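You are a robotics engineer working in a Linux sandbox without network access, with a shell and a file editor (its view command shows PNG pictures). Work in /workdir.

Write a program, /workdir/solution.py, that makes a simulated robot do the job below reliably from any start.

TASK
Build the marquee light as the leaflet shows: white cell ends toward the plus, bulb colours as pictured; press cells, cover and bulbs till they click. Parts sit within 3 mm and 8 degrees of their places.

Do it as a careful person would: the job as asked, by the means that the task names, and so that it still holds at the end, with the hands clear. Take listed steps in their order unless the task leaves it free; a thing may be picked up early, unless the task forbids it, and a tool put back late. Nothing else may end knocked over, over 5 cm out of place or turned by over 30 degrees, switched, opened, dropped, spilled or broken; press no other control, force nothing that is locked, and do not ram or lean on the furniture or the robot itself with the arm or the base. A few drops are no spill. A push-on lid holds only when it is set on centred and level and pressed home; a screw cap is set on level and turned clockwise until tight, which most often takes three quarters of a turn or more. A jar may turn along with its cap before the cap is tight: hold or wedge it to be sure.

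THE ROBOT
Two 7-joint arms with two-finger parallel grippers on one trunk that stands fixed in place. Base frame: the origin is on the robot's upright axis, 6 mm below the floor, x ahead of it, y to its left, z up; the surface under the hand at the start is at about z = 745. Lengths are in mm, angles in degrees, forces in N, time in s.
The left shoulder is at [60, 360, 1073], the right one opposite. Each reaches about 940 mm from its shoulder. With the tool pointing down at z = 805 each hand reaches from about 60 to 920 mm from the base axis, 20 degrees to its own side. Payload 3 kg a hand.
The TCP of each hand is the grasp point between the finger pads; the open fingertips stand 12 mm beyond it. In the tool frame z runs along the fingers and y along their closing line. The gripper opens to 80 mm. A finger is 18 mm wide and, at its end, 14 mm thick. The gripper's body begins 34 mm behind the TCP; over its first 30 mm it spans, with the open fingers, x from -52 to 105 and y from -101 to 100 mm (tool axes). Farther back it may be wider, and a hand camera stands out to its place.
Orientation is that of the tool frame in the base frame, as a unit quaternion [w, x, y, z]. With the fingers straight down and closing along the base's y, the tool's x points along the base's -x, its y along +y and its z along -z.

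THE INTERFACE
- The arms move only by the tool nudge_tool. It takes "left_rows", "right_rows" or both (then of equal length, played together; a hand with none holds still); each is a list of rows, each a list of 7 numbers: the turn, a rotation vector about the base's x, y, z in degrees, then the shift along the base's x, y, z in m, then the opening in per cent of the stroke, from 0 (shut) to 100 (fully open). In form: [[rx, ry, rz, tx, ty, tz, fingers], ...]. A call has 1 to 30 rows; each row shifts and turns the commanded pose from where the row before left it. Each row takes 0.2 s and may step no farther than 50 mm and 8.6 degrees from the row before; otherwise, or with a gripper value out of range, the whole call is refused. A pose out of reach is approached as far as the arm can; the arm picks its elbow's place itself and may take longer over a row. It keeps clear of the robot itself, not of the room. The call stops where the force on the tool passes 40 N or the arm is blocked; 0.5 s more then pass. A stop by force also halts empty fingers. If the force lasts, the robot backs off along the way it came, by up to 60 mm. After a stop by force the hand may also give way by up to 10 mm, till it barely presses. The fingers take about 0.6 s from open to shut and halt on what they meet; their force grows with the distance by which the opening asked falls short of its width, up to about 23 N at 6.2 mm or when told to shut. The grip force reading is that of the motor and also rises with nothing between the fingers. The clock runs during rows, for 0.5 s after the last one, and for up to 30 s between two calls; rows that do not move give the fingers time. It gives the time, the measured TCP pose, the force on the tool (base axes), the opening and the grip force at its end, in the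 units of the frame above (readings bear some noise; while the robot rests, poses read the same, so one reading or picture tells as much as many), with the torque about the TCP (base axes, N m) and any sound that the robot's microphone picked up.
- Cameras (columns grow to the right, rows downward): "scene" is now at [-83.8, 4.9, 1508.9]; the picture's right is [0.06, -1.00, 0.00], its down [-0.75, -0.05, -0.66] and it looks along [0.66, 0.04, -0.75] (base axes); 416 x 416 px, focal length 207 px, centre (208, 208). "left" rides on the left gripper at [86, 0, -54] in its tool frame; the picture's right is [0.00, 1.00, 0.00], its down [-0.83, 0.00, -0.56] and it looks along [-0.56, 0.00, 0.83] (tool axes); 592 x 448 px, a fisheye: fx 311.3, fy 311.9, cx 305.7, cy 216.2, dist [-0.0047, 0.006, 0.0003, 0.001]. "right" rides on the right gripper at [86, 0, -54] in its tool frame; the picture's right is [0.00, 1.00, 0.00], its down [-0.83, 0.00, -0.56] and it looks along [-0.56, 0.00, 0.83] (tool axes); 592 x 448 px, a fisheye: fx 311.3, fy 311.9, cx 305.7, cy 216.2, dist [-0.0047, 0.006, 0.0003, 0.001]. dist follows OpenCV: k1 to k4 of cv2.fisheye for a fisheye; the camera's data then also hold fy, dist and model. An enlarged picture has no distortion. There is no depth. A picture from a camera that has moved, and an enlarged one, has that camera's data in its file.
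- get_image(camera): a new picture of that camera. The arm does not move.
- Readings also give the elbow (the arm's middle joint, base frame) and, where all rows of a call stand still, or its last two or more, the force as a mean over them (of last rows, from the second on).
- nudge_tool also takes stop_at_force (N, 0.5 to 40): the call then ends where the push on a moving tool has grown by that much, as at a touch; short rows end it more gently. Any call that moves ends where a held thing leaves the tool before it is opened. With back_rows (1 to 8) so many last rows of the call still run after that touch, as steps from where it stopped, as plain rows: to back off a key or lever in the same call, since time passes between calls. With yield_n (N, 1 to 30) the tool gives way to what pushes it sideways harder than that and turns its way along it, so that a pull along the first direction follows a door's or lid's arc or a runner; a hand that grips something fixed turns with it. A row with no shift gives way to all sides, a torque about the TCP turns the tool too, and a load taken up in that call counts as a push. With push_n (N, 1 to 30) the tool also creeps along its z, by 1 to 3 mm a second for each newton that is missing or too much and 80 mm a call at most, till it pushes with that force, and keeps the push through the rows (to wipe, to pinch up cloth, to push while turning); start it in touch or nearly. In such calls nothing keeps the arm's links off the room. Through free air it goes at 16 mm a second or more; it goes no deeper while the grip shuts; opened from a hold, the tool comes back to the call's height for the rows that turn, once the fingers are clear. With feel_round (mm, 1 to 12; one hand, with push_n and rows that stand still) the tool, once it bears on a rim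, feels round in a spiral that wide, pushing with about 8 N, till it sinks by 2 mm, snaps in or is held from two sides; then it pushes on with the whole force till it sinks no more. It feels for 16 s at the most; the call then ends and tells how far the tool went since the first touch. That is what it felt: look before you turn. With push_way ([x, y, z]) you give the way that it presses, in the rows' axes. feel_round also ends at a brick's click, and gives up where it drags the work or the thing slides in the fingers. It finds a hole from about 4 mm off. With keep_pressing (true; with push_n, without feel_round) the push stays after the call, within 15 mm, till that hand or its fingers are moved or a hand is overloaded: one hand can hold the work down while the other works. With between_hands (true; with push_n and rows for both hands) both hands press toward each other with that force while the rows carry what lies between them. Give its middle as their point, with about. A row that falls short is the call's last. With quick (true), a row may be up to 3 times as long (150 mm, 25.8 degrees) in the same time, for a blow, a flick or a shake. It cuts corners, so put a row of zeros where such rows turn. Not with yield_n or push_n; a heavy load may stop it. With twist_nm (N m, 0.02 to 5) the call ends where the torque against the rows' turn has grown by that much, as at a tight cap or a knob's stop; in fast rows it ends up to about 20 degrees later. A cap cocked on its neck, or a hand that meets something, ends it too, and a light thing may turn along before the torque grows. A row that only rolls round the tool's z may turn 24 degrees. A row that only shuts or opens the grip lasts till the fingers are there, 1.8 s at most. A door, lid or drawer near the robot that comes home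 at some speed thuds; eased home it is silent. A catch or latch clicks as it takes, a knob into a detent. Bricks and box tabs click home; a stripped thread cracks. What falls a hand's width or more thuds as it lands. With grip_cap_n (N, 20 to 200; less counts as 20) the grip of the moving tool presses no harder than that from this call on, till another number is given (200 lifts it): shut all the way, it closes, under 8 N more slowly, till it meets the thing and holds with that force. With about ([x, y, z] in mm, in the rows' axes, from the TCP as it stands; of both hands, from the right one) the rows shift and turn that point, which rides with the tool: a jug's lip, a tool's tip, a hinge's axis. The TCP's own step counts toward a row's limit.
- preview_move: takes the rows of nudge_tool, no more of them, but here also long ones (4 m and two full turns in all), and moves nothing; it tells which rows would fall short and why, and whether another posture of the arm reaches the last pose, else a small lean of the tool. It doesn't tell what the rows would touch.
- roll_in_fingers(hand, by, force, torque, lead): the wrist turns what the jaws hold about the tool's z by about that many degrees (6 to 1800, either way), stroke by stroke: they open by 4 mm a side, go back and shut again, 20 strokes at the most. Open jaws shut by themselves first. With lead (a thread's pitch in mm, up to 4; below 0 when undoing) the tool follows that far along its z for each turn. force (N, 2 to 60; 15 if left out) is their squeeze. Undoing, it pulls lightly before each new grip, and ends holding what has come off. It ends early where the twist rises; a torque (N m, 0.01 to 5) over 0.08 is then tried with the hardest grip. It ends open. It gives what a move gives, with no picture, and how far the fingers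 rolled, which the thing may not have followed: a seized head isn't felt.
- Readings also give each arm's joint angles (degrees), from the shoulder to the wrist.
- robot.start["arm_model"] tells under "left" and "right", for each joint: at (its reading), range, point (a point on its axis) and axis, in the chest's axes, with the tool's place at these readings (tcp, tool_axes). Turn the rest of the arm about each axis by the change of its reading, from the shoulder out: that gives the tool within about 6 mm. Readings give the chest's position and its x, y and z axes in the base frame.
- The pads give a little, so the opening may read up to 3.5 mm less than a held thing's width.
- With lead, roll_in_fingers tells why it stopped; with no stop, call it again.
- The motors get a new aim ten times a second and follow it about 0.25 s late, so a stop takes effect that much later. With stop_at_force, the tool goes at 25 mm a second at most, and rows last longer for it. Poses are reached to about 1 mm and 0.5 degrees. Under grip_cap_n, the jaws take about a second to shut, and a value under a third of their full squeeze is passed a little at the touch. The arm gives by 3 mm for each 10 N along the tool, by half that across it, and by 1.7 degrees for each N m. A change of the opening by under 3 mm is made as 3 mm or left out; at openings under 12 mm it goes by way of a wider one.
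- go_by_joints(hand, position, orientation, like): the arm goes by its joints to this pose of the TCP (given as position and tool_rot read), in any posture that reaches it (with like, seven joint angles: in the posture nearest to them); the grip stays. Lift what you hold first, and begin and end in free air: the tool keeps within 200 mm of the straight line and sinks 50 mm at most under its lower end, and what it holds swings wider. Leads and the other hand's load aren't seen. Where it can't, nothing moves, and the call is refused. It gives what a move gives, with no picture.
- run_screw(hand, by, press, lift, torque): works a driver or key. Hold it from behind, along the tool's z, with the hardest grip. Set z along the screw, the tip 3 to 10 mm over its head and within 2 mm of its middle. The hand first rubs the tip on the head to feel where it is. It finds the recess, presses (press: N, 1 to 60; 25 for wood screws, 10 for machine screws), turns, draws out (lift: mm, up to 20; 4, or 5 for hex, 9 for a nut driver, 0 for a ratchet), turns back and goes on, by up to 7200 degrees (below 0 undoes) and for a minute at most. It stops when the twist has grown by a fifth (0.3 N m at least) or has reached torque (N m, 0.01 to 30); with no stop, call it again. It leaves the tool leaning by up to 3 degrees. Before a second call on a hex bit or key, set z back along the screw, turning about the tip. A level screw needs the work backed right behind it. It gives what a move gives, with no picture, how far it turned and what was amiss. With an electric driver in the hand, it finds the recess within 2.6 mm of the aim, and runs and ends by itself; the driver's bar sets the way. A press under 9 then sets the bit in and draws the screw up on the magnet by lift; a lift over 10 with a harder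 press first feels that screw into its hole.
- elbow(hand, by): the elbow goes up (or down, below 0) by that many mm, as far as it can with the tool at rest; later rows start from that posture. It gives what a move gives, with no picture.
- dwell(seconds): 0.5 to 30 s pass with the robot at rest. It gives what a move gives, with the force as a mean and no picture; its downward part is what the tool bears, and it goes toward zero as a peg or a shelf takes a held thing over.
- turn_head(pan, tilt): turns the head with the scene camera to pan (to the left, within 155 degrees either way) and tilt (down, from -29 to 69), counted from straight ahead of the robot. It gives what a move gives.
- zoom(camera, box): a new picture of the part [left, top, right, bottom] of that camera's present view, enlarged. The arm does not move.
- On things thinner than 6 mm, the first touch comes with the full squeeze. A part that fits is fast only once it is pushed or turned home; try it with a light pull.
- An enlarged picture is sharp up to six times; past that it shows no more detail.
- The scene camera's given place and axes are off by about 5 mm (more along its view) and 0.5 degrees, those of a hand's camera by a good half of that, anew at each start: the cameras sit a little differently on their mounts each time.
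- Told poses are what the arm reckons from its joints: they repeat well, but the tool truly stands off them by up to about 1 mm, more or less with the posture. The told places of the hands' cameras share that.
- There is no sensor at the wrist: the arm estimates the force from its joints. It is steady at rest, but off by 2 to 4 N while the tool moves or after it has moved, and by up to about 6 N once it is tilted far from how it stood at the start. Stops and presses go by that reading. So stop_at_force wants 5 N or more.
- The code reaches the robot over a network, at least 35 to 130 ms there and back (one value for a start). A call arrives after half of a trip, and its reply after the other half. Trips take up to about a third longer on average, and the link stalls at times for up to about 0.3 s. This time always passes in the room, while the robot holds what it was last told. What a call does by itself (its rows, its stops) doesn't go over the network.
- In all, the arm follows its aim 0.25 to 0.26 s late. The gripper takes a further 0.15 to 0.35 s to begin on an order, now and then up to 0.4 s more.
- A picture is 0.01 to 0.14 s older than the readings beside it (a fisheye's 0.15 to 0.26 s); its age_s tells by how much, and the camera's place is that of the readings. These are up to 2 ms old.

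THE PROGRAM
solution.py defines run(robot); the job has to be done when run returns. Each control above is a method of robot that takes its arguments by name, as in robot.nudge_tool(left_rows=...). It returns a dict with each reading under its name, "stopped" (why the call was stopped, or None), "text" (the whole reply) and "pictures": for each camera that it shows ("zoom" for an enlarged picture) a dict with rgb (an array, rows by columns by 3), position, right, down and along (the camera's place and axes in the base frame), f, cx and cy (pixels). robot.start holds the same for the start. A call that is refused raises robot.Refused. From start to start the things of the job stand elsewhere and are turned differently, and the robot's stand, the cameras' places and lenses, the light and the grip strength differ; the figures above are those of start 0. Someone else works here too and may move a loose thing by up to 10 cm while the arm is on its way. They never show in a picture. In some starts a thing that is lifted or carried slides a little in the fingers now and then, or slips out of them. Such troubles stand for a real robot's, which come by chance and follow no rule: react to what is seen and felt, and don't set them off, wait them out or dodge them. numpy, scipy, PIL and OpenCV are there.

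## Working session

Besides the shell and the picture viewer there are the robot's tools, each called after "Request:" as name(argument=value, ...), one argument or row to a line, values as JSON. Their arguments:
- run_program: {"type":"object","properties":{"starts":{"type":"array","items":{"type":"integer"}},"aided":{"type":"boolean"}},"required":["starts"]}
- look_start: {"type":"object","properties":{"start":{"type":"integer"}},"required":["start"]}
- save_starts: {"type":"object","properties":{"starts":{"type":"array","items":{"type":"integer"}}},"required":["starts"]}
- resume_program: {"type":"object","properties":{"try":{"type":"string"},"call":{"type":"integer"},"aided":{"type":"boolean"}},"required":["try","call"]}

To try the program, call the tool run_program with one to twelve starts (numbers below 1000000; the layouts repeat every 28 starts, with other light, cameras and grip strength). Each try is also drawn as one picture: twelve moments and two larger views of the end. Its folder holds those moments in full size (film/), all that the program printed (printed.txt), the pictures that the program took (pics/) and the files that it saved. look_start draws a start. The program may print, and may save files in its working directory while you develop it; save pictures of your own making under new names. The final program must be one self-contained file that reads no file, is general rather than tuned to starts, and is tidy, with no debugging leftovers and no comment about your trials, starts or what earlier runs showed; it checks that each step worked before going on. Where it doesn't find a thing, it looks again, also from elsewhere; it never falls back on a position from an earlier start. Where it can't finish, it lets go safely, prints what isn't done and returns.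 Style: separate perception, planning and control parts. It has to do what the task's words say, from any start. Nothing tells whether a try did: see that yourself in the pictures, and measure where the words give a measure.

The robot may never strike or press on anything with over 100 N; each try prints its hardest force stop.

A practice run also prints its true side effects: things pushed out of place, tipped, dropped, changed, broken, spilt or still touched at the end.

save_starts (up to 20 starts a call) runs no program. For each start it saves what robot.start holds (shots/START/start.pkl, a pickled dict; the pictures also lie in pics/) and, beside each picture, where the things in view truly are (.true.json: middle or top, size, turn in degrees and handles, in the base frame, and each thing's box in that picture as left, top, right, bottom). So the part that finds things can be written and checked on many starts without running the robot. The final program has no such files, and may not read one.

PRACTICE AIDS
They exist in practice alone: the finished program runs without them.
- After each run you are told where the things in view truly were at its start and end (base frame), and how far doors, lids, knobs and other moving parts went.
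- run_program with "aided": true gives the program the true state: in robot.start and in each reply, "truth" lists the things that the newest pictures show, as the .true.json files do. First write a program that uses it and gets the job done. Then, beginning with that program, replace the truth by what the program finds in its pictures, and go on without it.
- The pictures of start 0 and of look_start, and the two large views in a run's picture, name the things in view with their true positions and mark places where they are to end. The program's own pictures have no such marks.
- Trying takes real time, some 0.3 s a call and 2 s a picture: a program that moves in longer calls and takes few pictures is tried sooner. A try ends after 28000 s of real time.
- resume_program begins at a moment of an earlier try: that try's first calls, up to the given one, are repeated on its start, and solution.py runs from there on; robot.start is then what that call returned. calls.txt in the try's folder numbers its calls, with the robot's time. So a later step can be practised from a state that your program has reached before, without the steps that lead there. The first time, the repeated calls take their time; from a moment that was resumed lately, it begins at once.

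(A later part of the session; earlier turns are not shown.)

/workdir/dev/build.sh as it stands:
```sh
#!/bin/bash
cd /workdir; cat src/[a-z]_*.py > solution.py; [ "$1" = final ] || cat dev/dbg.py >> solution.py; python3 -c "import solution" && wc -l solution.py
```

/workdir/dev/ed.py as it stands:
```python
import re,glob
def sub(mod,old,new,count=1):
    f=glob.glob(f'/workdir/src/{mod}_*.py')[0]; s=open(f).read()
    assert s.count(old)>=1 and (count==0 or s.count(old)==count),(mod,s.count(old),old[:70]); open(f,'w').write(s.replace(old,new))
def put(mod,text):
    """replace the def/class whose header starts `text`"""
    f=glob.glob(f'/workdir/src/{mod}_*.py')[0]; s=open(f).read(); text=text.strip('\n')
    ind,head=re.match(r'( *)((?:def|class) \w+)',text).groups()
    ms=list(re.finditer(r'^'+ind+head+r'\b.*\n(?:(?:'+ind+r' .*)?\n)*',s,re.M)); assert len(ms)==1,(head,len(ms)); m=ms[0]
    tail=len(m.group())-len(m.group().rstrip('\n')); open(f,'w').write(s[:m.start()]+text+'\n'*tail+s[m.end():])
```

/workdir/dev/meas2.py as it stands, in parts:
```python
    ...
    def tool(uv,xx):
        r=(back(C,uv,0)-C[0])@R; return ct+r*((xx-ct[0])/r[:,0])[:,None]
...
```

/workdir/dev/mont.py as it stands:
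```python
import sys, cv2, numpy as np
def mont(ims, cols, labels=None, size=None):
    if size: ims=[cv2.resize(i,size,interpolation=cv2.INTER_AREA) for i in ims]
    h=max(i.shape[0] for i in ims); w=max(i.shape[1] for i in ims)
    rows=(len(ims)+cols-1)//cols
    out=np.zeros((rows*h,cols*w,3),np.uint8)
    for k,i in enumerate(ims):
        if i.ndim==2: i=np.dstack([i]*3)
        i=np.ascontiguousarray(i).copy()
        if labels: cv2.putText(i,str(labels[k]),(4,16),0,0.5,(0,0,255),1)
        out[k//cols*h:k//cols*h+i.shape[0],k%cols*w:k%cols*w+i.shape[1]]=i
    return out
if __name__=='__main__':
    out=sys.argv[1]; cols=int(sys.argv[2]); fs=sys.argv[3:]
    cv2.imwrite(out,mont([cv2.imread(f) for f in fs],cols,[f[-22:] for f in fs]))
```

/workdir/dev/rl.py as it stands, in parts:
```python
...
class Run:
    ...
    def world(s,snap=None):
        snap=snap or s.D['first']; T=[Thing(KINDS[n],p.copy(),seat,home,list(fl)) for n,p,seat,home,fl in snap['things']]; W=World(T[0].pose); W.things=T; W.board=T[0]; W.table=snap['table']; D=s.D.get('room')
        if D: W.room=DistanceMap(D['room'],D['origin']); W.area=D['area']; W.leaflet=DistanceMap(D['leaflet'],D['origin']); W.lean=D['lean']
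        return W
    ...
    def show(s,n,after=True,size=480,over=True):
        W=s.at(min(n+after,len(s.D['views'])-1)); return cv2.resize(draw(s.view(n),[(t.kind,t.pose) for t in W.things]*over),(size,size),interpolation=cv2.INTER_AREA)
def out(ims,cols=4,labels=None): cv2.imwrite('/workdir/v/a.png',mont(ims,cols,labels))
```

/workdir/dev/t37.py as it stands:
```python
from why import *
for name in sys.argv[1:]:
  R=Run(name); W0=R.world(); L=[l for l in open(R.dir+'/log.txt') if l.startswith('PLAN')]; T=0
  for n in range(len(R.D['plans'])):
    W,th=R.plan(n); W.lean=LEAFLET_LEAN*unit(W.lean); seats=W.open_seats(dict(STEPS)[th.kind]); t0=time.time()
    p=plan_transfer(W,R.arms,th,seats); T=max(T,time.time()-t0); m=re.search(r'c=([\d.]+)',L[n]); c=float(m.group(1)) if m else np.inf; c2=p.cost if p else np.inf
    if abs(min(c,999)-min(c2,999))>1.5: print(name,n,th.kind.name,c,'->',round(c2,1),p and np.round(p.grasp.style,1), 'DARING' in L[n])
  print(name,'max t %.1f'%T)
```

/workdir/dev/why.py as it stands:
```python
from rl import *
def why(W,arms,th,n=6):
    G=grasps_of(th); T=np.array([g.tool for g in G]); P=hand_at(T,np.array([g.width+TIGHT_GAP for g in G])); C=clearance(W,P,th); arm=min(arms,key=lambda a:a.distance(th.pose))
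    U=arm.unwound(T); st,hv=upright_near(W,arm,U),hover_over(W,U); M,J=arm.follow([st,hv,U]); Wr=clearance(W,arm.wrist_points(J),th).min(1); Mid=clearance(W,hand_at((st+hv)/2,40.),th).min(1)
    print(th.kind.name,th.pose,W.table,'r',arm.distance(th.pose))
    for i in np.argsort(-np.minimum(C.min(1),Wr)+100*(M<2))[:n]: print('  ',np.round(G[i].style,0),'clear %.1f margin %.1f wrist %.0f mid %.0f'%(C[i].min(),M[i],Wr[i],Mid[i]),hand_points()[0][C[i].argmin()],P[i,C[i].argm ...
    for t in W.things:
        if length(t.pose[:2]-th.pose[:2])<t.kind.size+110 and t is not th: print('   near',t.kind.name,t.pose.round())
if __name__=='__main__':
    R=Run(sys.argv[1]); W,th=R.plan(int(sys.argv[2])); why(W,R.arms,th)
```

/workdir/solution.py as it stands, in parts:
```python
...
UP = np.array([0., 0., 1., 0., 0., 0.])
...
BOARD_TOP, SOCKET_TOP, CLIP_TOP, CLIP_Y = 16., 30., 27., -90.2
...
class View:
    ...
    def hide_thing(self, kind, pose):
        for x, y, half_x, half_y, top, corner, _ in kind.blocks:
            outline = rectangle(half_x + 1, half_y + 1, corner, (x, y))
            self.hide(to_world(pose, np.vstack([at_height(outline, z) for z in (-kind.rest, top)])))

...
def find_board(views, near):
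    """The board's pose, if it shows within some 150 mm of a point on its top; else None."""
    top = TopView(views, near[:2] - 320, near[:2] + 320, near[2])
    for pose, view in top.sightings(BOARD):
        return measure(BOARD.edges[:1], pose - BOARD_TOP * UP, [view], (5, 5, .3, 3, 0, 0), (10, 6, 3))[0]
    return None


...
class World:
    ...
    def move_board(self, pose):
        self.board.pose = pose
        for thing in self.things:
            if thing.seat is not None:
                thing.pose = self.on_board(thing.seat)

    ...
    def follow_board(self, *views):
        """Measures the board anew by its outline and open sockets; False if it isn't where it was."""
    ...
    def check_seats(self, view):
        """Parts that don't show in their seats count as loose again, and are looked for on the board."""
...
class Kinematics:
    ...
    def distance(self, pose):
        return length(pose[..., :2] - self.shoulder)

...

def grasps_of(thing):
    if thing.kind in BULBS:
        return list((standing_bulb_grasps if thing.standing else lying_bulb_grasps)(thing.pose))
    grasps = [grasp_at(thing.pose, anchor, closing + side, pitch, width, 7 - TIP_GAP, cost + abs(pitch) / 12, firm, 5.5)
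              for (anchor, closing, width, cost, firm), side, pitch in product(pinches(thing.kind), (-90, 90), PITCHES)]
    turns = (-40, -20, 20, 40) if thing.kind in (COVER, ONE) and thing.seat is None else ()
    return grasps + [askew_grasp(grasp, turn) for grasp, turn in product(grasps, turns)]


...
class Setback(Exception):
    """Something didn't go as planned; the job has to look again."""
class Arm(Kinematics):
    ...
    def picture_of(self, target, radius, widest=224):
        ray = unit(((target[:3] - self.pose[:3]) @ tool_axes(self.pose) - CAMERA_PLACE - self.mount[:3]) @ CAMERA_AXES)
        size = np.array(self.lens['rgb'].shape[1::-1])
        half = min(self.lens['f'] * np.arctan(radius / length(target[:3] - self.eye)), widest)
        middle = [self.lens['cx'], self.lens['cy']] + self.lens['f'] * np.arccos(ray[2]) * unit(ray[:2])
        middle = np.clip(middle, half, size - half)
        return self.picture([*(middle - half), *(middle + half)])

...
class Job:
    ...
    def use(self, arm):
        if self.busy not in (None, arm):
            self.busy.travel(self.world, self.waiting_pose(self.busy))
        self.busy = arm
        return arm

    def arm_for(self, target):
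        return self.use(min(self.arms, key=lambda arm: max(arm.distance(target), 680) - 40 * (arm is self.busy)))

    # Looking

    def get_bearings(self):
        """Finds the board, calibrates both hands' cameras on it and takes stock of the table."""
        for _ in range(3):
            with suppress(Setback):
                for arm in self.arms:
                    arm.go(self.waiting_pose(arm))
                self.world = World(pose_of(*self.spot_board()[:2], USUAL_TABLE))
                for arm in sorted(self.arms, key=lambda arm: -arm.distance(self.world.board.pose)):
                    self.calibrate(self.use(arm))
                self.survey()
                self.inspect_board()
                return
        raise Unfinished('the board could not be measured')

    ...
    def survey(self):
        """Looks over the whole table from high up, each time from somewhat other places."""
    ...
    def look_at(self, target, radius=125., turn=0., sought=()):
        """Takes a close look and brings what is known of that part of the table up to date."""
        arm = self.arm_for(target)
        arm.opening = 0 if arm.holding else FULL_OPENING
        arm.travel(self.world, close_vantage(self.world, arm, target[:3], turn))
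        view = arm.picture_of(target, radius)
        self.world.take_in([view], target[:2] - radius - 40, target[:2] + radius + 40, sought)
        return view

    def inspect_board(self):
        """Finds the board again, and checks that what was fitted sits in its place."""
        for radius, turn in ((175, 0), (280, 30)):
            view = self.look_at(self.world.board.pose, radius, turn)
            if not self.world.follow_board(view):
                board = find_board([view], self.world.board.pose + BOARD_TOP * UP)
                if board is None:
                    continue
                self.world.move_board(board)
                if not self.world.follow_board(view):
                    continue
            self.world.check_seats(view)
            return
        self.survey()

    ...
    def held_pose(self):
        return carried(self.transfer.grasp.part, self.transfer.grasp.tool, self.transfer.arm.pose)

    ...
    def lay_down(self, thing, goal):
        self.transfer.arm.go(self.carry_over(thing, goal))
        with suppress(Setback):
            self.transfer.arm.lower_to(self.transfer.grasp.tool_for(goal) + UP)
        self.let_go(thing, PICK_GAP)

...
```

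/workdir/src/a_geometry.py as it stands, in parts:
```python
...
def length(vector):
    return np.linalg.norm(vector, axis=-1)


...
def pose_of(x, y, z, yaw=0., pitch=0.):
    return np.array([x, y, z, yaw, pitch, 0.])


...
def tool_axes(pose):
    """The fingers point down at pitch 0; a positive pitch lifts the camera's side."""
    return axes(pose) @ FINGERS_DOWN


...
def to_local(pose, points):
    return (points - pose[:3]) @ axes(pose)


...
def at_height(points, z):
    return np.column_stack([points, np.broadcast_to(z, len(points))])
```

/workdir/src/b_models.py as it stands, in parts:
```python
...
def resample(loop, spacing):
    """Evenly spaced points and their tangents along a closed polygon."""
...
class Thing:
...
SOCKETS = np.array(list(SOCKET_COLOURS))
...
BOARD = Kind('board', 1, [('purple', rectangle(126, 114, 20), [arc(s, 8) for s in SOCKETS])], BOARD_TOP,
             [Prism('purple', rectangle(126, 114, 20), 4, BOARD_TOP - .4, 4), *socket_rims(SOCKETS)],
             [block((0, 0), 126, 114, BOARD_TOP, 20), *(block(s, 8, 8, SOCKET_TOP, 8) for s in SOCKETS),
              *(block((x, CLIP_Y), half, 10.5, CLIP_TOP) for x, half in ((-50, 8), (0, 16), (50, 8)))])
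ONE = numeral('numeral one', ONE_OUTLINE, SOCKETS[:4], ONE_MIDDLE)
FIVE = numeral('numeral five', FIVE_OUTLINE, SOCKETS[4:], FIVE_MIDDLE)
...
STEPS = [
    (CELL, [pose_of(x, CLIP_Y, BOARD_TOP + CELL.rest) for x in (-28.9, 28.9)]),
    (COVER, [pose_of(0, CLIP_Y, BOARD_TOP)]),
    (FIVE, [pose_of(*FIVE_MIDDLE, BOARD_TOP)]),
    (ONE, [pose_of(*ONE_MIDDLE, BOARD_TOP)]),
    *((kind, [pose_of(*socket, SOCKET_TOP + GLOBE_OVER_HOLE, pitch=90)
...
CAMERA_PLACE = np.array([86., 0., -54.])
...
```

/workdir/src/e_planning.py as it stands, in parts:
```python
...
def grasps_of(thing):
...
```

```bash
cd /workdir/dev && cat > t70.py <<'E'
from lib import *
for kind in (FIVE,ONE):
    seat=dict(STEPS)[kind][0]
    th=Thing(kind,pose_of(0,0,0))
    for g in grasps_of(th):
        if not g.firm or g.style[4]>0: continue
        eye=to_local(g.part,g.tool[:3]+tool_axes(g.tool)@CAMERA_PLACE)
        d=length(kind.blocks[:,[0,1,4]]-eye).min()
        # sockets / outline visible from the hover
        def vis(P):
            P=P-seat[:3]-[0,0,48]; ok=np.ones(len(P),bool)
            for z in (0,6,12):
                Q=eye+(P-eye)*((z-eye[2])/(P[:,2]-eye[2]))[:,None]
                ok&=np.array([cv2.pointPolygonTest(np.float32(kind.outline),q[:2].tolist(),True)<-1 for q in Q])
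            return (ok&(length(P-eye)<2.3*(eye[2]+48+16-30))).sum()
        print(kind.name,np.round(g.style[:5]),'d %.0f'%d,'sock',vis(at_height(SOCKETS,30)),'outline',vis(at_height(resample(BOARD.outline,4)[0],16)))
E
python t70.py
```

```text
numeral five [ 30.  30.   7. -45.   0.] d 56 sock 5 outline 72
numeral five [ 30.  30.   7. -45. -12.] d 39 sock 4 outline 55
numeral five [ 30.  30.   7. -45. -24.] d 19 sock 3 outline 26
numeral five [ 30.  30.   7. 135.   0.] d 69 sock 2 outline 119
numeral five [ 30.  30.   7. 135. -12.] d 61 sock 3 outline 102
numeral five [ 30.  30.   7. 135. -24.] d 55 sock 3 outline 69
numeral five [ 37.  21.   7. -60.   0.] d 56 sock 5 outline 61
numeral five [ 37.  21.   7. -60. -12.] d 39 sock 3 outline 81
numeral five [ 37.  21.   7. -60. -24.] d 20 sock 0 outline 57
numeral five [ 37.  21.   7. 120.   0.] d 69 sock 2 outline 116
numeral five [ 37.  21.   7. 120. -12.] d 62 sock 3 outline 92
numeral five [ 37.  21.   7. 120. -24.] d 55 sock 2 outline 70
numeral five [ 42.  11.   7. -75.   0.] d 57 sock 4 outline 53
numeral five [ 42.  11.   7. -75. -12.] d 39 sock 0 outline 67
numeral five [ 42.  11.   7. -75. -24.] d 20 sock 0 outline 49
numeral five [ 42.  11.   7. 105.   0.] d 69 sock 2 outline 115
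numeral five [ 42.  11.   7. 105. -12.] d 62 sock 1 outline 93
numeral five [ 42.  11.   7. 105. -24.] d 55 sock 3 outline 72
numeral five [ 43.   0.   7. -90.   0.] d 56 sock 2 outline 47
numeral five [ 43.   0.   7. -90. -12.] d 39 sock 0 outline 28
numeral five [ 43.   0.   7. -90. -24.] d 19 sock 0 outline 0
numeral five [43.  0.  7. 90.  0.] d 69 sock 3 outline 113
numeral five [ 43.   0.   7.  90. -12.] d 61 sock 2 outline 96
numeral five [ 43.   0.   7.  90. -24.] d 55 sock 3 outline 73
numeral five [  42.  -11.    7. -105.    0.] d 57 sock 1 outline 65
numeral five [  42.  -11.    7. -105.  -12.] d 40 sock 1 outline 54
numeral five [  42.  -11.    7. -105.  -24.] d 21 sock 1 outline 44
numeral five [ 42. -11.   7.  75.   0.] d 69 sock 3 outline 119
numeral five [ 42. -11.   7.  75. -12.] d 61 sock 3 outline 92
numeral five [ 42. -11.   7.  75. -24.] d 55 sock 3 outline 75
numeral one [  0   4   7 -90   0] d 57 sock 8 outline 105
numeral one [  0   4   7 -90 -12] d 44 sock 6 outline 70
numeral one [  0   4   7 -90 -24] d 31 sock 4 outline 54
numeral one [ 0  4  7 90  0] d 56 sock 7 outline 159
numeral one [  0   4   7  90 -12] d 41 sock 5 outline 102
numeral one [  0   4   7  90 -24] d 25 sock 1 outline 60
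numeral one [  0  -8   7 -90   0] d 56 sock 8 outline 112
numeral one [  0  -8   7 -90 -12] d 40 sock 6 outline 72
numeral one [  0  -8   7 -90 -24] d 23 sock 3 outline 49
numeral one [ 0 -8  7 90  0] d 58 sock 7 outline 150
numeral one [  0  -8   7  90 -12] d 46 sock 3 outline 100
numeral one [  0  -8   7  90 -24] d 34 sock 2 outline 67
numeral one [  0  16   7 -90   0] d 61 sock 8 outline 99
numeral one [  0  16   7 -90 -12] d 50 sock 5 outline 65
numeral one [  0  16   7 -90 -24] d 41 sock 4 outline 58
numeral one [ 0 16  7 90  0] d 56 sock 8 outline 166
numeral one [  0  16   7  90 -12] d 39 sock 6 outline 105
numeral one [  0  16   7  90 -24] d 20 sock 3 outline 52
numeral one [  0 -20   7 -90   0] d 56 sock 8 outline 97
numeral one [  0 -20   7 -90 -12] d 39 sock 6 outline 51
numeral one [  0 -20   7 -90 -24] d 19 sock 3 outline 12
numeral one [  0 -20   7  90   0] d 62 sock 7 outline 138
numeral one [  0 -20   7  90 -12] d 52 sock 4 outline 98
numeral one [  0 -20   7  90 -24] d 43 sock 2 outline 74
numeral one [  0  28   7 -90   0] d 67 sock 7 outline 92
numeral one [  0  28   7 -90 -12] d 58 sock 6 outline 68
numeral one [  0  28   7 -90 -24] d 52 sock 2 outline 62
numeral one [ 0 28  7 90  0] d 57 sock 8 outline 167
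numeral one [  0  28   7  90 -12] d 39 sock 6 outline 106
numeral one [  0  28   7  90 -24] d 20 sock 3 outline 41
```

```bash
cd /workdir/dev && python - <<'E'
from ed import *
sub('e','''def grasps_of(thing):
''','''def blinds_camera(kind, grasp):
    """Whether the held part comes so near the hand's camera that it hides the board."""
    eye = to_local(grasp.part, grasp.tool[:3] + tool_axes(grasp.tool) @ CAMERA_PLACE)
    return length(kind.blocks[:, [0, 1, 4]] - eye).min() < 30


def grasps_of(thing):
''')
sub('e','''    turns = (-40, -20, 20, 40) if''','''    grasps = [replace(grasp, firm=False) if blinds_camera(thing.kind, grasp) else grasp for grasp in grasps]
    turns = (-40, -20, 20, 40) if''')
put('g','''
    def arm_for(self, target):
        """The arm to look at a place with; one that carries a part stays over the table."""
        if self.transfer:
            return self.transfer.arm
        return self.use(min(self.arms, key=lambda arm: max(arm.distance(target), 680) - 40 * (arm is self.busy)))
''')
sub('g','''        view = arm.picture_of(target, radius)
        self.world.take_in''','''        view = arm.picture_of(target, radius)
        if self.transfer:
            view.hide_thing(self.handled.kind, self.held_pose())
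        self.world.take_in''')
put('g','''
    def inspect_board(self):
        """Finds the board again, and checks that what was fitted sits in its place."""
        view = self.locate_board()
        if view:
            self.world.check_seats(view)
        else:
            self.survey()
''')
sub('g','''    def inspect_board(self):
''','''    def locate_board(self):
        """Measures the board from near by; gives the picture that shows it, or None."""
        for radius, turn in ((175, 0), (280, 30)):
            view = self.look_at(self.world.board.pose, radius, turn)
            if self.world.follow_board(view):
                return view
            board = find_board([view], self.world.board.pose + BOARD_TOP * UP)
            if board is not None:
                self.world.move_board(board)
                if self.world.follow_board(view):
                    return view
        return None

    def inspect_board(self):
''')
sub('g','''            self.inspect_board()
            raise Setback('the board is no longer where it was')''','''            if not self.locate_board():
                self.lay_down(thing, thing.pose)
            raise Setback('the board is no longer where it was')''')
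E
cd /workdir; dev/build.sh; awk 'length>120' solution.py | head -3 | cut -c1-80; cd dev; python t37.py 022_start53 030_start93 030_start94 029_start84 029_start85 2>&1 | tail -20
```

```text
2088 solution.py
    out = sys.stdout; sys.stdout = open('log.txt', 'w', buffering=1); np.set_pri
    G = globals(); D = dict(views=[], plans=[], start={k: v for k, v in robot.st
        self.n = len(D['views']); D['views'].append(dict(pic={**picture, 'rgb': 
022_start53 4 numeral five 3.3 -> 10.0 [ 30.4  30.4   7.  -45.  -24.    5.5   1. ] False
022_start53 max t 3.3
030_start93 max t 3.0
030_start94 max t 3.6
029_start84 max t 2.7
029_start85 max t 2.5
```

```bash
cd /workdir && dev/build.sh && echo "blinds_camera = lambda *a: False" >> solution.py && tail -2 solution.py | cut -c1-100
```

```text
2088 solution.py
    print('END sim %.0f real %.0f cpu %.0f' % (now[0], time.time() - t0, time.process_time() - c0));
blinds_camera = lambda *a: False
```

Request:
run_program(
  starts=[109],
  aided=false,
)

```text
start 109: the program ran to its end; ended at 1833 s after 1182 calls; force stops 0; side effects: none; picture: runs/032_start109/film.png
truly, at the start (base frame, mm): marquee board middle [554.0, -86.0, 747.0], turned -3.0 degrees; gold numeral one middle [704.0, 251.0, 738.0], turned 21.0 degrees; gold numeral five middle [822.0, 45.0, 738.0], turned -7.0 degrees; pink globe bulb middle [781.0, -431.0, 742.0], turned -171.0 degrees; yellow globe bulb middle [503.0, -389.0, 742.0], turned 53.0 degrees; teal globe bulb middle [399.0, -421.0, 742.0], turned -114.0 degrees; pink globe bulb middle [824.0, -207.0, 742.0], turned 65.0 degrees; yellow globe bulb middle [644.0, -587.0, 742.0], turned 89.0 degrees; teal globe bulb middle [453.0, -546.0, 742.0], turned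 22.0 degrees; pink globe bulb middle [704.0, -530.0, 742.0], turned 153.0 degrees; yellow globe bulb middle [567.0, -545.0, 742.0], turned -109.0 degrees; teal globe bulb middle [799.0, -292.0, 742.0], turned 153.0 degrees; pink globe bulb middle [790.0, -139.0, 742.0], turned -16.0 degrees; yellow globe bulb middle [543.0, -445.0, 742.0], turned -87.0 degrees; teal globe bulb middle [462.0, -454.0, 742.0], turned -71.0 degrees; light cell middle [430.0, -366.0, 740.0], turned -20.0 degrees
truly, at the end (base frame, mm): marquee board middle [553.0, -86.0, 747.0], turned -3.0 degrees; gold numeral one middle [471.0, -61.0, 754.0], turned -3.0 degrees; gold numeral five middle [603.0, -67.0, 754.0], turned -3.0 degrees; pink globe bulb middle [479.0, -126.0, 768.0], turned 44.0 degrees; yellow globe bulb middle [483.0, -39.0, 768.0], turned 63.0 degrees; teal globe bulb middle [608.0, -3.0, 768.0], turned -15.0 degrees; pink globe bulb middle [486.0, 4.0, 768.0], turned 9.0 degrees; yellow globe bulb middle [611.0, -129.0, 768.0], turned 10.0 degrees; teal globe bulb middle [565.0, -120.0, 768.0], turned -40.0 degrees; pink globe bulb middle [638.0, -93.0, 768.0], turned -74.0 degrees; yellow globe bulb middle [570.0, -53.0, 768.0], turned 9.0 degrees; teal globe bulb middle [481.0, -83.0, 768.0], turned 44.0 degrees; pink globe bulb middle [571.0, -1.0, 768.0], turned -14.0 degrees; yellow globe bulb middle [645.0, -4.0, 768.0], turned 147.0 degrees; teal globe bulb middle [617.0, -52.0, 768.0], turned 146.0 degrees; light cell middle [520.0, -174.0, 756.0], turned -2.0 degrees
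```

```bash
cd /workdir && grep -v -E "^ {5,}|check " runs/032_start109/log.txt | awk '/numeral five/{p=1} /pink bulb/{if(p&&n++>0)exit} p' | cut -c1-200; grep -E "Trying|All parts|Not |END|Stopping" runs/032_start109/log.txt
```

```text
PLAN 4 318.7 numeral five [813.0 24.2 733.0 353.4 -0.0 0.0] left c=3.7 r=847 [30.4 30.4 7.0 -45.0 -24.0 5.5 1.0] -> [629.8 -61.4 764.7 -47.7 -24.0 0.0] [42.0 -1.0]
    hover v42 [-0.4 0.8 -0.8 -0.0 -0.0 0.0] 0.90
    board v43 [0.0 0.0 0.0 0.0] 0.00 z731.9
    board v45 [0.0 0.0 0.0 0.0] 0.00 z731.9
    board v46 [0.0 0.0 0.0 0.0] 0.00 z731.9
Trying again: the board is no longer where it was
    board v47 [-0.7 0.1 -0.0 0.0] 0.98 z731.9
PLAN 5 374.3 numeral five [816.7 22.7 732.9 356.3 -0.0 -0.0] left c=6.8 r=849 [30.4 30.4 7.0 -45.0 -24.0 5.5 1.0] -> [629.0 -61.3 764.6 -47.6 -24.0 0.0] [42.0 -1.0]
    hover v49 [-1.3 0.2 -1.0 -0.1 -0.0 0.0] 0.89
    board v50 [0.0 0.0 0.0 0.0] 0.00 z731.9
    board v52 [0.0 0.0 0.0 0.0] 0.00 z731.9
    board v53 [0.0 0.0 0.0 0.0] 0.00 z731.9
Trying again: the board is no longer where it was
    board v54 [0.5 -0.6 0.1 0.0] 0.98 z732.0
PLAN 6 431.4 numeral five [820.2 21.4 733.0 -0.4 -0.0 -0.0] left c=9.8 r=851 [30.4 30.4 7.0 -45.0 -24.0 5.5 1.0] -> [629.5 -61.9 764.7 -47.6 -24.0 0.0] [42.0 -1.0]
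    hover v56 [-1.1 -0.3 -0.9 -0.1 -0.0 0.0] 0.89
    board v57 [0.0 0.0 0.0 0.0] 0.00 z732.0
    board v59 [0.0 0.0 0.0 0.0] 0.00 z732.0
    board v60 [0.0 0.0 0.0 0.0] 0.00 z732.0
Trying again: the board is no longer where it was
    board v61 [0.0 0.6 -0.0 -0.0] 0.98 z732.0
PLAN 7 483.7 numeral five [823.8 18.4 733.0 2.6 -0.0 -0.0] left c=12.8 r=853 [30.4 30.4 7.0 -45.0 -24.0 5.5 1.0] -> [629.5 -61.3 764.7 -47.6 -24.0 0.0] [42.0 -1.0]
    hover v63 [-1.1 0.9 -1.2 -0.0 -0.0 0.0] 0.89
    board v64 [0.0 0.0 0.0 0.0] 0.15 z732.0
    board v66 [0.0 0.0 0.0 0.0] 0.00 z732.0
    board v67 [0.0 0.0 0.0 0.0] 0.00 z732.0
Trying again: the board is no longer where it was
    board v68 [0.2 -0.5 0.4 -0.0] 0.99 z732.4
PLAN 8 540.1 numeral five [826.4 16.6 732.9 4.8 -0.0 -0.0] left c=7.4 r=854 [30.4 30.4 7.0 135.0 22.0 5.5 1.0] -> [629.6 -61.7 765.0 132.3 22.0 -0.0] [42.0 -1.0]
    hover v70 [0.4 2.1 -0.4 0.0 -0.0 -0.0] 0.87
    board v71 [-0.4 0.8 -0.7 0.0] 0.76 z731.7
    held v73 [4.3 -1.3 0.8] [3.9 0.0 -0.2] 0.81 w 37.5
    tool [627.4 -60.8 763.5 128.4 21.8 -0.1]
    probe [627.4 -60.8] True
    board v74 [-0.1 -0.4 -0.1 -0.0] 0.92 z731.6
PLAN 9 595.5 numeral one [714.4 255.0 732.4 20.9 -0.0 -0.0] left c=0.0 r=661 [0.0 4.0 7.0 -90.0 0.0 5.5 1.0] -> [483.6 -57.8 761.8 -92.7 0.0 0.0] [-72.0 21.0]
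    hover v76 [-0.4 0.2 0.6 -0.0 -0.0 -0.0] 0.94
    board v77 [-0.1 -0.3 0.9 0.0] 0.77 z732.5
    held v79 [0.6 0.2 -0.5] [-0.1 -0.3 -0.1] 0.86 w 35.2
    tool [483.3 -58.8 762.2 -92.6 0.1 -0.3]
    probe [483.3 -58.8] True
    board v80 [0.8 0.2 -0.4 -0.0] 0.91 z732.2
PLAN 10 654.7 pink bulb [783.8 -137.6 743.1 343.2 16.0 -0.0] right c=0.0 r=755 [0.0 0.0 0.0 180.0 50.0 2.5 1.0] -> [491.8 2.8 778.3 177.3 -24.0 0.0] [-72.0 86.0]
    hover v83 [-0.1 -0.6 0.0 0.3 0.0 0.0] 1.00
    board v84 [-2.1 -0.8 -0.4 -0.2] 0.79 z731.8
    held v86 [0.1 1.1 0.3] [0.0 -0.0 0.5] 0.55 w 20.7
    tool [490.0 3.3 778.3 177.2 -24.0 0.5]
    probe [490.0 3.3] False
    probe [488.1 3.4] False
    probe [491.9 3.2] False
    probe [486.2 3.5] False
    probe [493.8 3.1] False
    probe [489.0 1.7] False
    probe [489.2 5.0] False
    probe [490.9 1.6] False
    probe [491.0 4.9] False
    probe [487.1 1.8] False
    probe [487.3 5.1] False
    probe [492.8 1.5] False
    probe [492.9 4.8] False
Trying again: the cover has shifted in the fingers
Trying again: the board is no longer where it was
Trying again: the board is no longer where it was
Trying again: the board is no longer where it was
Trying again: the board is no longer where it was
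Trying again: the pink bulb does not go in
All parts are in their places.
END sim 1833 real 2034 cpu 109
```

```bash
cd /workdir && awk '/^PLAN 10 /{p=1} /^PLAN 13 /{exit} p' runs/032_start109/log.txt | cut -c1-170 | head -120; cd dev; python - <<'E'
from rl import *
R=Run('032_start109')
out([R.show(n,size=520) for n in (84,85,86)],3)
E
```

```text
PLAN 10 654.7 pink bulb [783.8 -137.6 743.1 343.2 16.0 -0.0] right c=0.0 r=755 [0.0 0.0 0.0 180.0 50.0 2.5 1.0] -> [491.8 2.8 778.3 177.3 -24.0 0.0] [-72.0 86.0]
    hover v83 [-0.1 -0.6 0.0 0.3 0.0 0.0] 1.00
    board v84 [-2.1 -0.8 -0.4 -0.2] 0.79 z731.8
    held v86 [0.1 1.1 0.3] [0.0 -0.0 0.5] 0.55 w 20.7
    tool [490.0 3.3 778.3 177.2 -24.0 0.5]
       insert err [0.4 -0.1 3.0] z 13.5 F [-2.1 0.7 8.6] 20.7
       insert err [-0.4 0.1 0.4] z 15.4 F [-0.4 2.4 0.0] 20.7
    probe [490.0 3.3] False
       insert err [0.8 0.5 2.9] z 13.4 F [-2.0 0.6 8.9] 20.7
       insert err [0.7 0.1 0.4] z 15.4 F [0.7 1.7 0.7] 20.7
    probe [488.1 3.4] False
       insert err [0.6 0.2 2.7] z 13.2 F [-0.3 -0.1 7.1] 20.7
       insert err [0.5 0.3 0.4] z 15.4 F [1.3 1.1 0.6] 20.7
    probe [491.9 3.2] False
       insert err [0.4 0.4 2.7] z 13.2 F [0.4 0.4 7.2] 20.7
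       insert err [0.5 0.2 -0.0] z 15.0 F [1.7 1.8 0.7] 20.7
    probe [486.2 3.5] False
       insert err [0.9 0.0 2.6] z 13.1 F [-1.6 1.1 6.5] 20.7
       insert err [-0.2 -0.1 -0.0] z 15.0 F [0.2 2.2 0.0] 20.7
    probe [493.8 3.1] False
       insert err [0.5 0.2 2.5] z 13.0 F [0.1 -0.5 7.4] 20.7
       insert err [0.6 0.2 5.5] z 13.0 F [-2.0 -2.2 15.3] 20.7
       insert err [-0.5 -0.2 -0.7] z 14.3 F [0.8 1.9 -0.5] 20.7
    probe [489.0 1.7] False
       insert err [-0.3 0.1 2.7] z 13.2 F [-0.2 0.3 5.7] 20.7
       insert err [-0.3 0.0 0.4] z 15.4 F [0.5 1.0 -0.2] 20.7
    probe [489.2 5.0] False
       insert err [0.7 -0.2 2.5] z 13.0 F [-1.1 -0.1 5.4] 20.7
       insert err [1.0 0.0 5.5] z 13.0 F [-0.9 0.3 11.5] 20.7
       insert err [0.5 -0.6 0.2] z 15.2 F [0.6 1.4 -0.2] 20.7
    probe [490.9 1.6] False
       insert err [0.5 -0.1 2.6] z 13.1 F [-1.1 1.0 6.1] 20.7
       insert err [0.5 0.1 0.3] z 15.3 F [-0.1 1.9 0.4] 20.7
    probe [491.0 4.9] False
       insert err [0.4 0.0 2.7] z 13.2 F [0.3 1.0 4.7] 20.7
       insert err [0.0 0.0 -0.0] z 15.0 F [-0.2 1.7 -1.0] 20.7
    probe [487.1 1.8] False
       insert err [-0.3 0.3 2.4] z 12.9 F [-1.3 0.0 5.3] 20.7
       insert err [0.0 0.4 5.4] z 12.9 F [-2.9 0.6 12.3] 20.7
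       insert err [0.1 -0.6 0.4] z 15.4 F [-0.5 1.2 -0.9] 20.7
    probe [487.3 5.1] False
       insert err [0.7 0.4 2.4] z 12.9 F [-0.8 -0.5 4.8] 20.7
       insert err [1.1 0.6 5.4] z 12.9 F [-1.8 -2.9 12.8] 20.7
       insert err [-0.1 0.5 -0.0] z 15.0 F [-0.4 0.1 0.1] 20.7
    probe [492.8 1.5] False
       insert err [0.7 0.2 2.3] z 12.8 F [-2.6 -0.5 8.8] 20.7
       insert err [0.8 0.2 5.3] z 12.8 F [-3.5 0.3 13.1] 20.7
       insert err [0.3 -0.3 -0.0] z 15.0 F [-0.2 0.7 -0.5] 20.7
    probe [492.9 4.8] False
Trying again: the pink bulb does not go in
    ! 757.7 None  the force on the tool changed by as much as  [433.5 -303.5 755.4] [0.1 2.2 -0.2] 20.7
    board v87 [0.7 0.6 -0.6 -0.1] 0.90 z731.2
    check v87 numeral five 0.88 [0.4 0.2 0.2 0.0 0.0 0.0] True
    check v87 numeral one 0.95 [0.0 0.3 0.1 0.2 0.0 0.0] True
PLAN 11 772.4 pink bulb [821.4 -212.9 742.8 64.8 16.0 0.0] right c=7.7 r=775 [0.0 0.0 0.0 335.0 -24.0 2.5 0.0] -> [521.9 84.1 748.5 -165.0 -24.0 0.0] table
    hover v89 [-0.5 -0.2 0.1 1.4 -0.0 -0.0] 1.00
PLAN 12 813.0 pink bulb [524.4 83.0 742.8 215.7 16.0 0.0] left c=0.0 r=542 [0.0 0.0 0.0 180.0 50.0 2.5 1.0] -> [490.7 2.8 777.4 177.1 -24.0 0.0] [-72.0 86.0]
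    hover v91 [0.2 0.7 0.0 0.4 0.0 -0.0] 0.99
    board v92 [0.2 0.4 0.7 0.2] 0.79 z731.9
    held v94 [-0.0 -0.0 -0.2] [0.1 0.0 0.3] 1.00 w 20.7
    tool [490.7 3.0 777.9 177.1 -24.0 0.3]
       insert err [-0.2 -0.2 0.2] z 10.7 F [3.0 -0.3 0.1] 20.7
       insert err [0.1 -0.1 -0.1] z 7.4 F [1.7 -1.5 0.2] 20.7
       insert err [0.0 -0.1 0.0] z 4.5 F [2.3 -0.9 -1.3] 20.7
       insert err [-0.1 -0.0 0.3] z 1.8 F [1.6 0.7 -0.4] 20.7
    probe [490.7 3.0] True
       press err [0.6 -0.6 1.9] z 1.7 F [2.2 0.9 3.7] 20.7
       press err [1.0 -0.9 3.4] z 1.6 F [0.4 2.5 8.7] 20.7
       press err [1.3 -1.1 5.0] z 1.6 F [1.7 0.2 10.8] 20.7
       press err [1.6 -1.4 6.4] z 1.5 F [0.4 1.2 16.5] 20.7
       press err [2.2 -1.7 8.0] z 1.5 F [-0.6 2.0 18.6] 20.7
    ! 863.2 snap None [490.7 3.4 778.5] [1.2 0.1 19.1] 20.7
       press err [2.4 -1.6 8.6] z 0.6 F [1.2 0.1 19.1] 20.7
       press err [0.4 -0.1 1.5] z 0.6 F [2.5 -0.7 4.2] 20.7
    board v95 [0.6 -0.1 0.1 0.1] 0.91 z732.0
```

View /workdir/v/a.png

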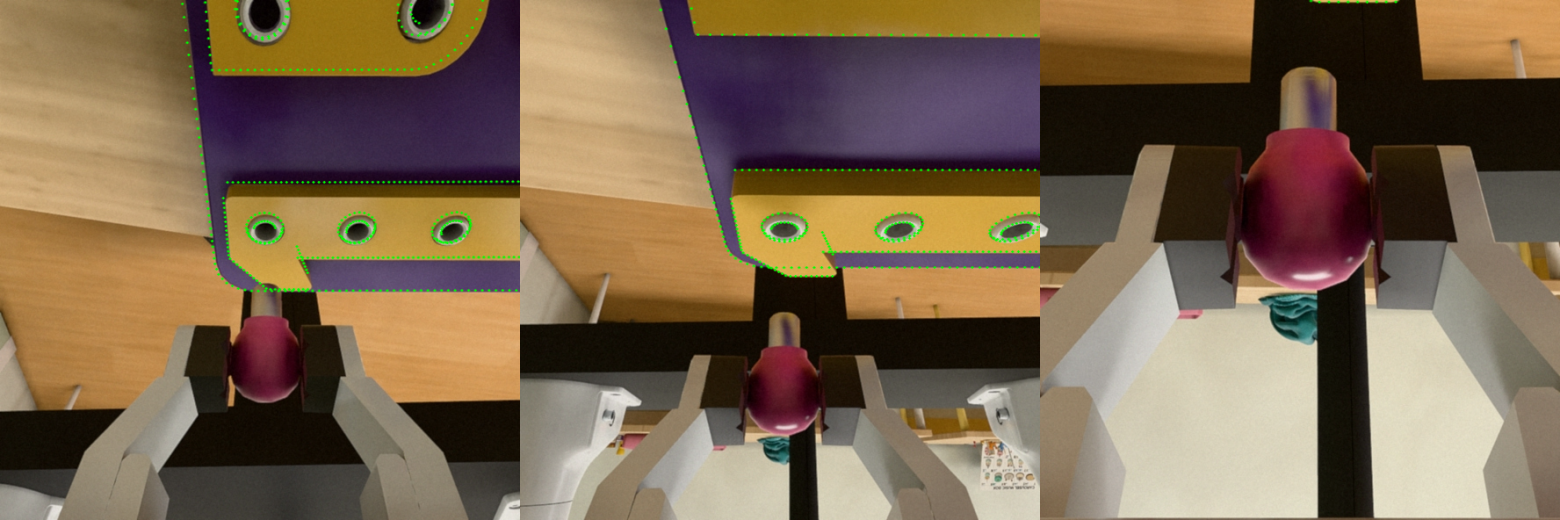

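```bash
cd /workdir && dev/build.sh && grep -c "blinds_camera = lambda" solution.py
```

```text
2088 solution.py
0
```

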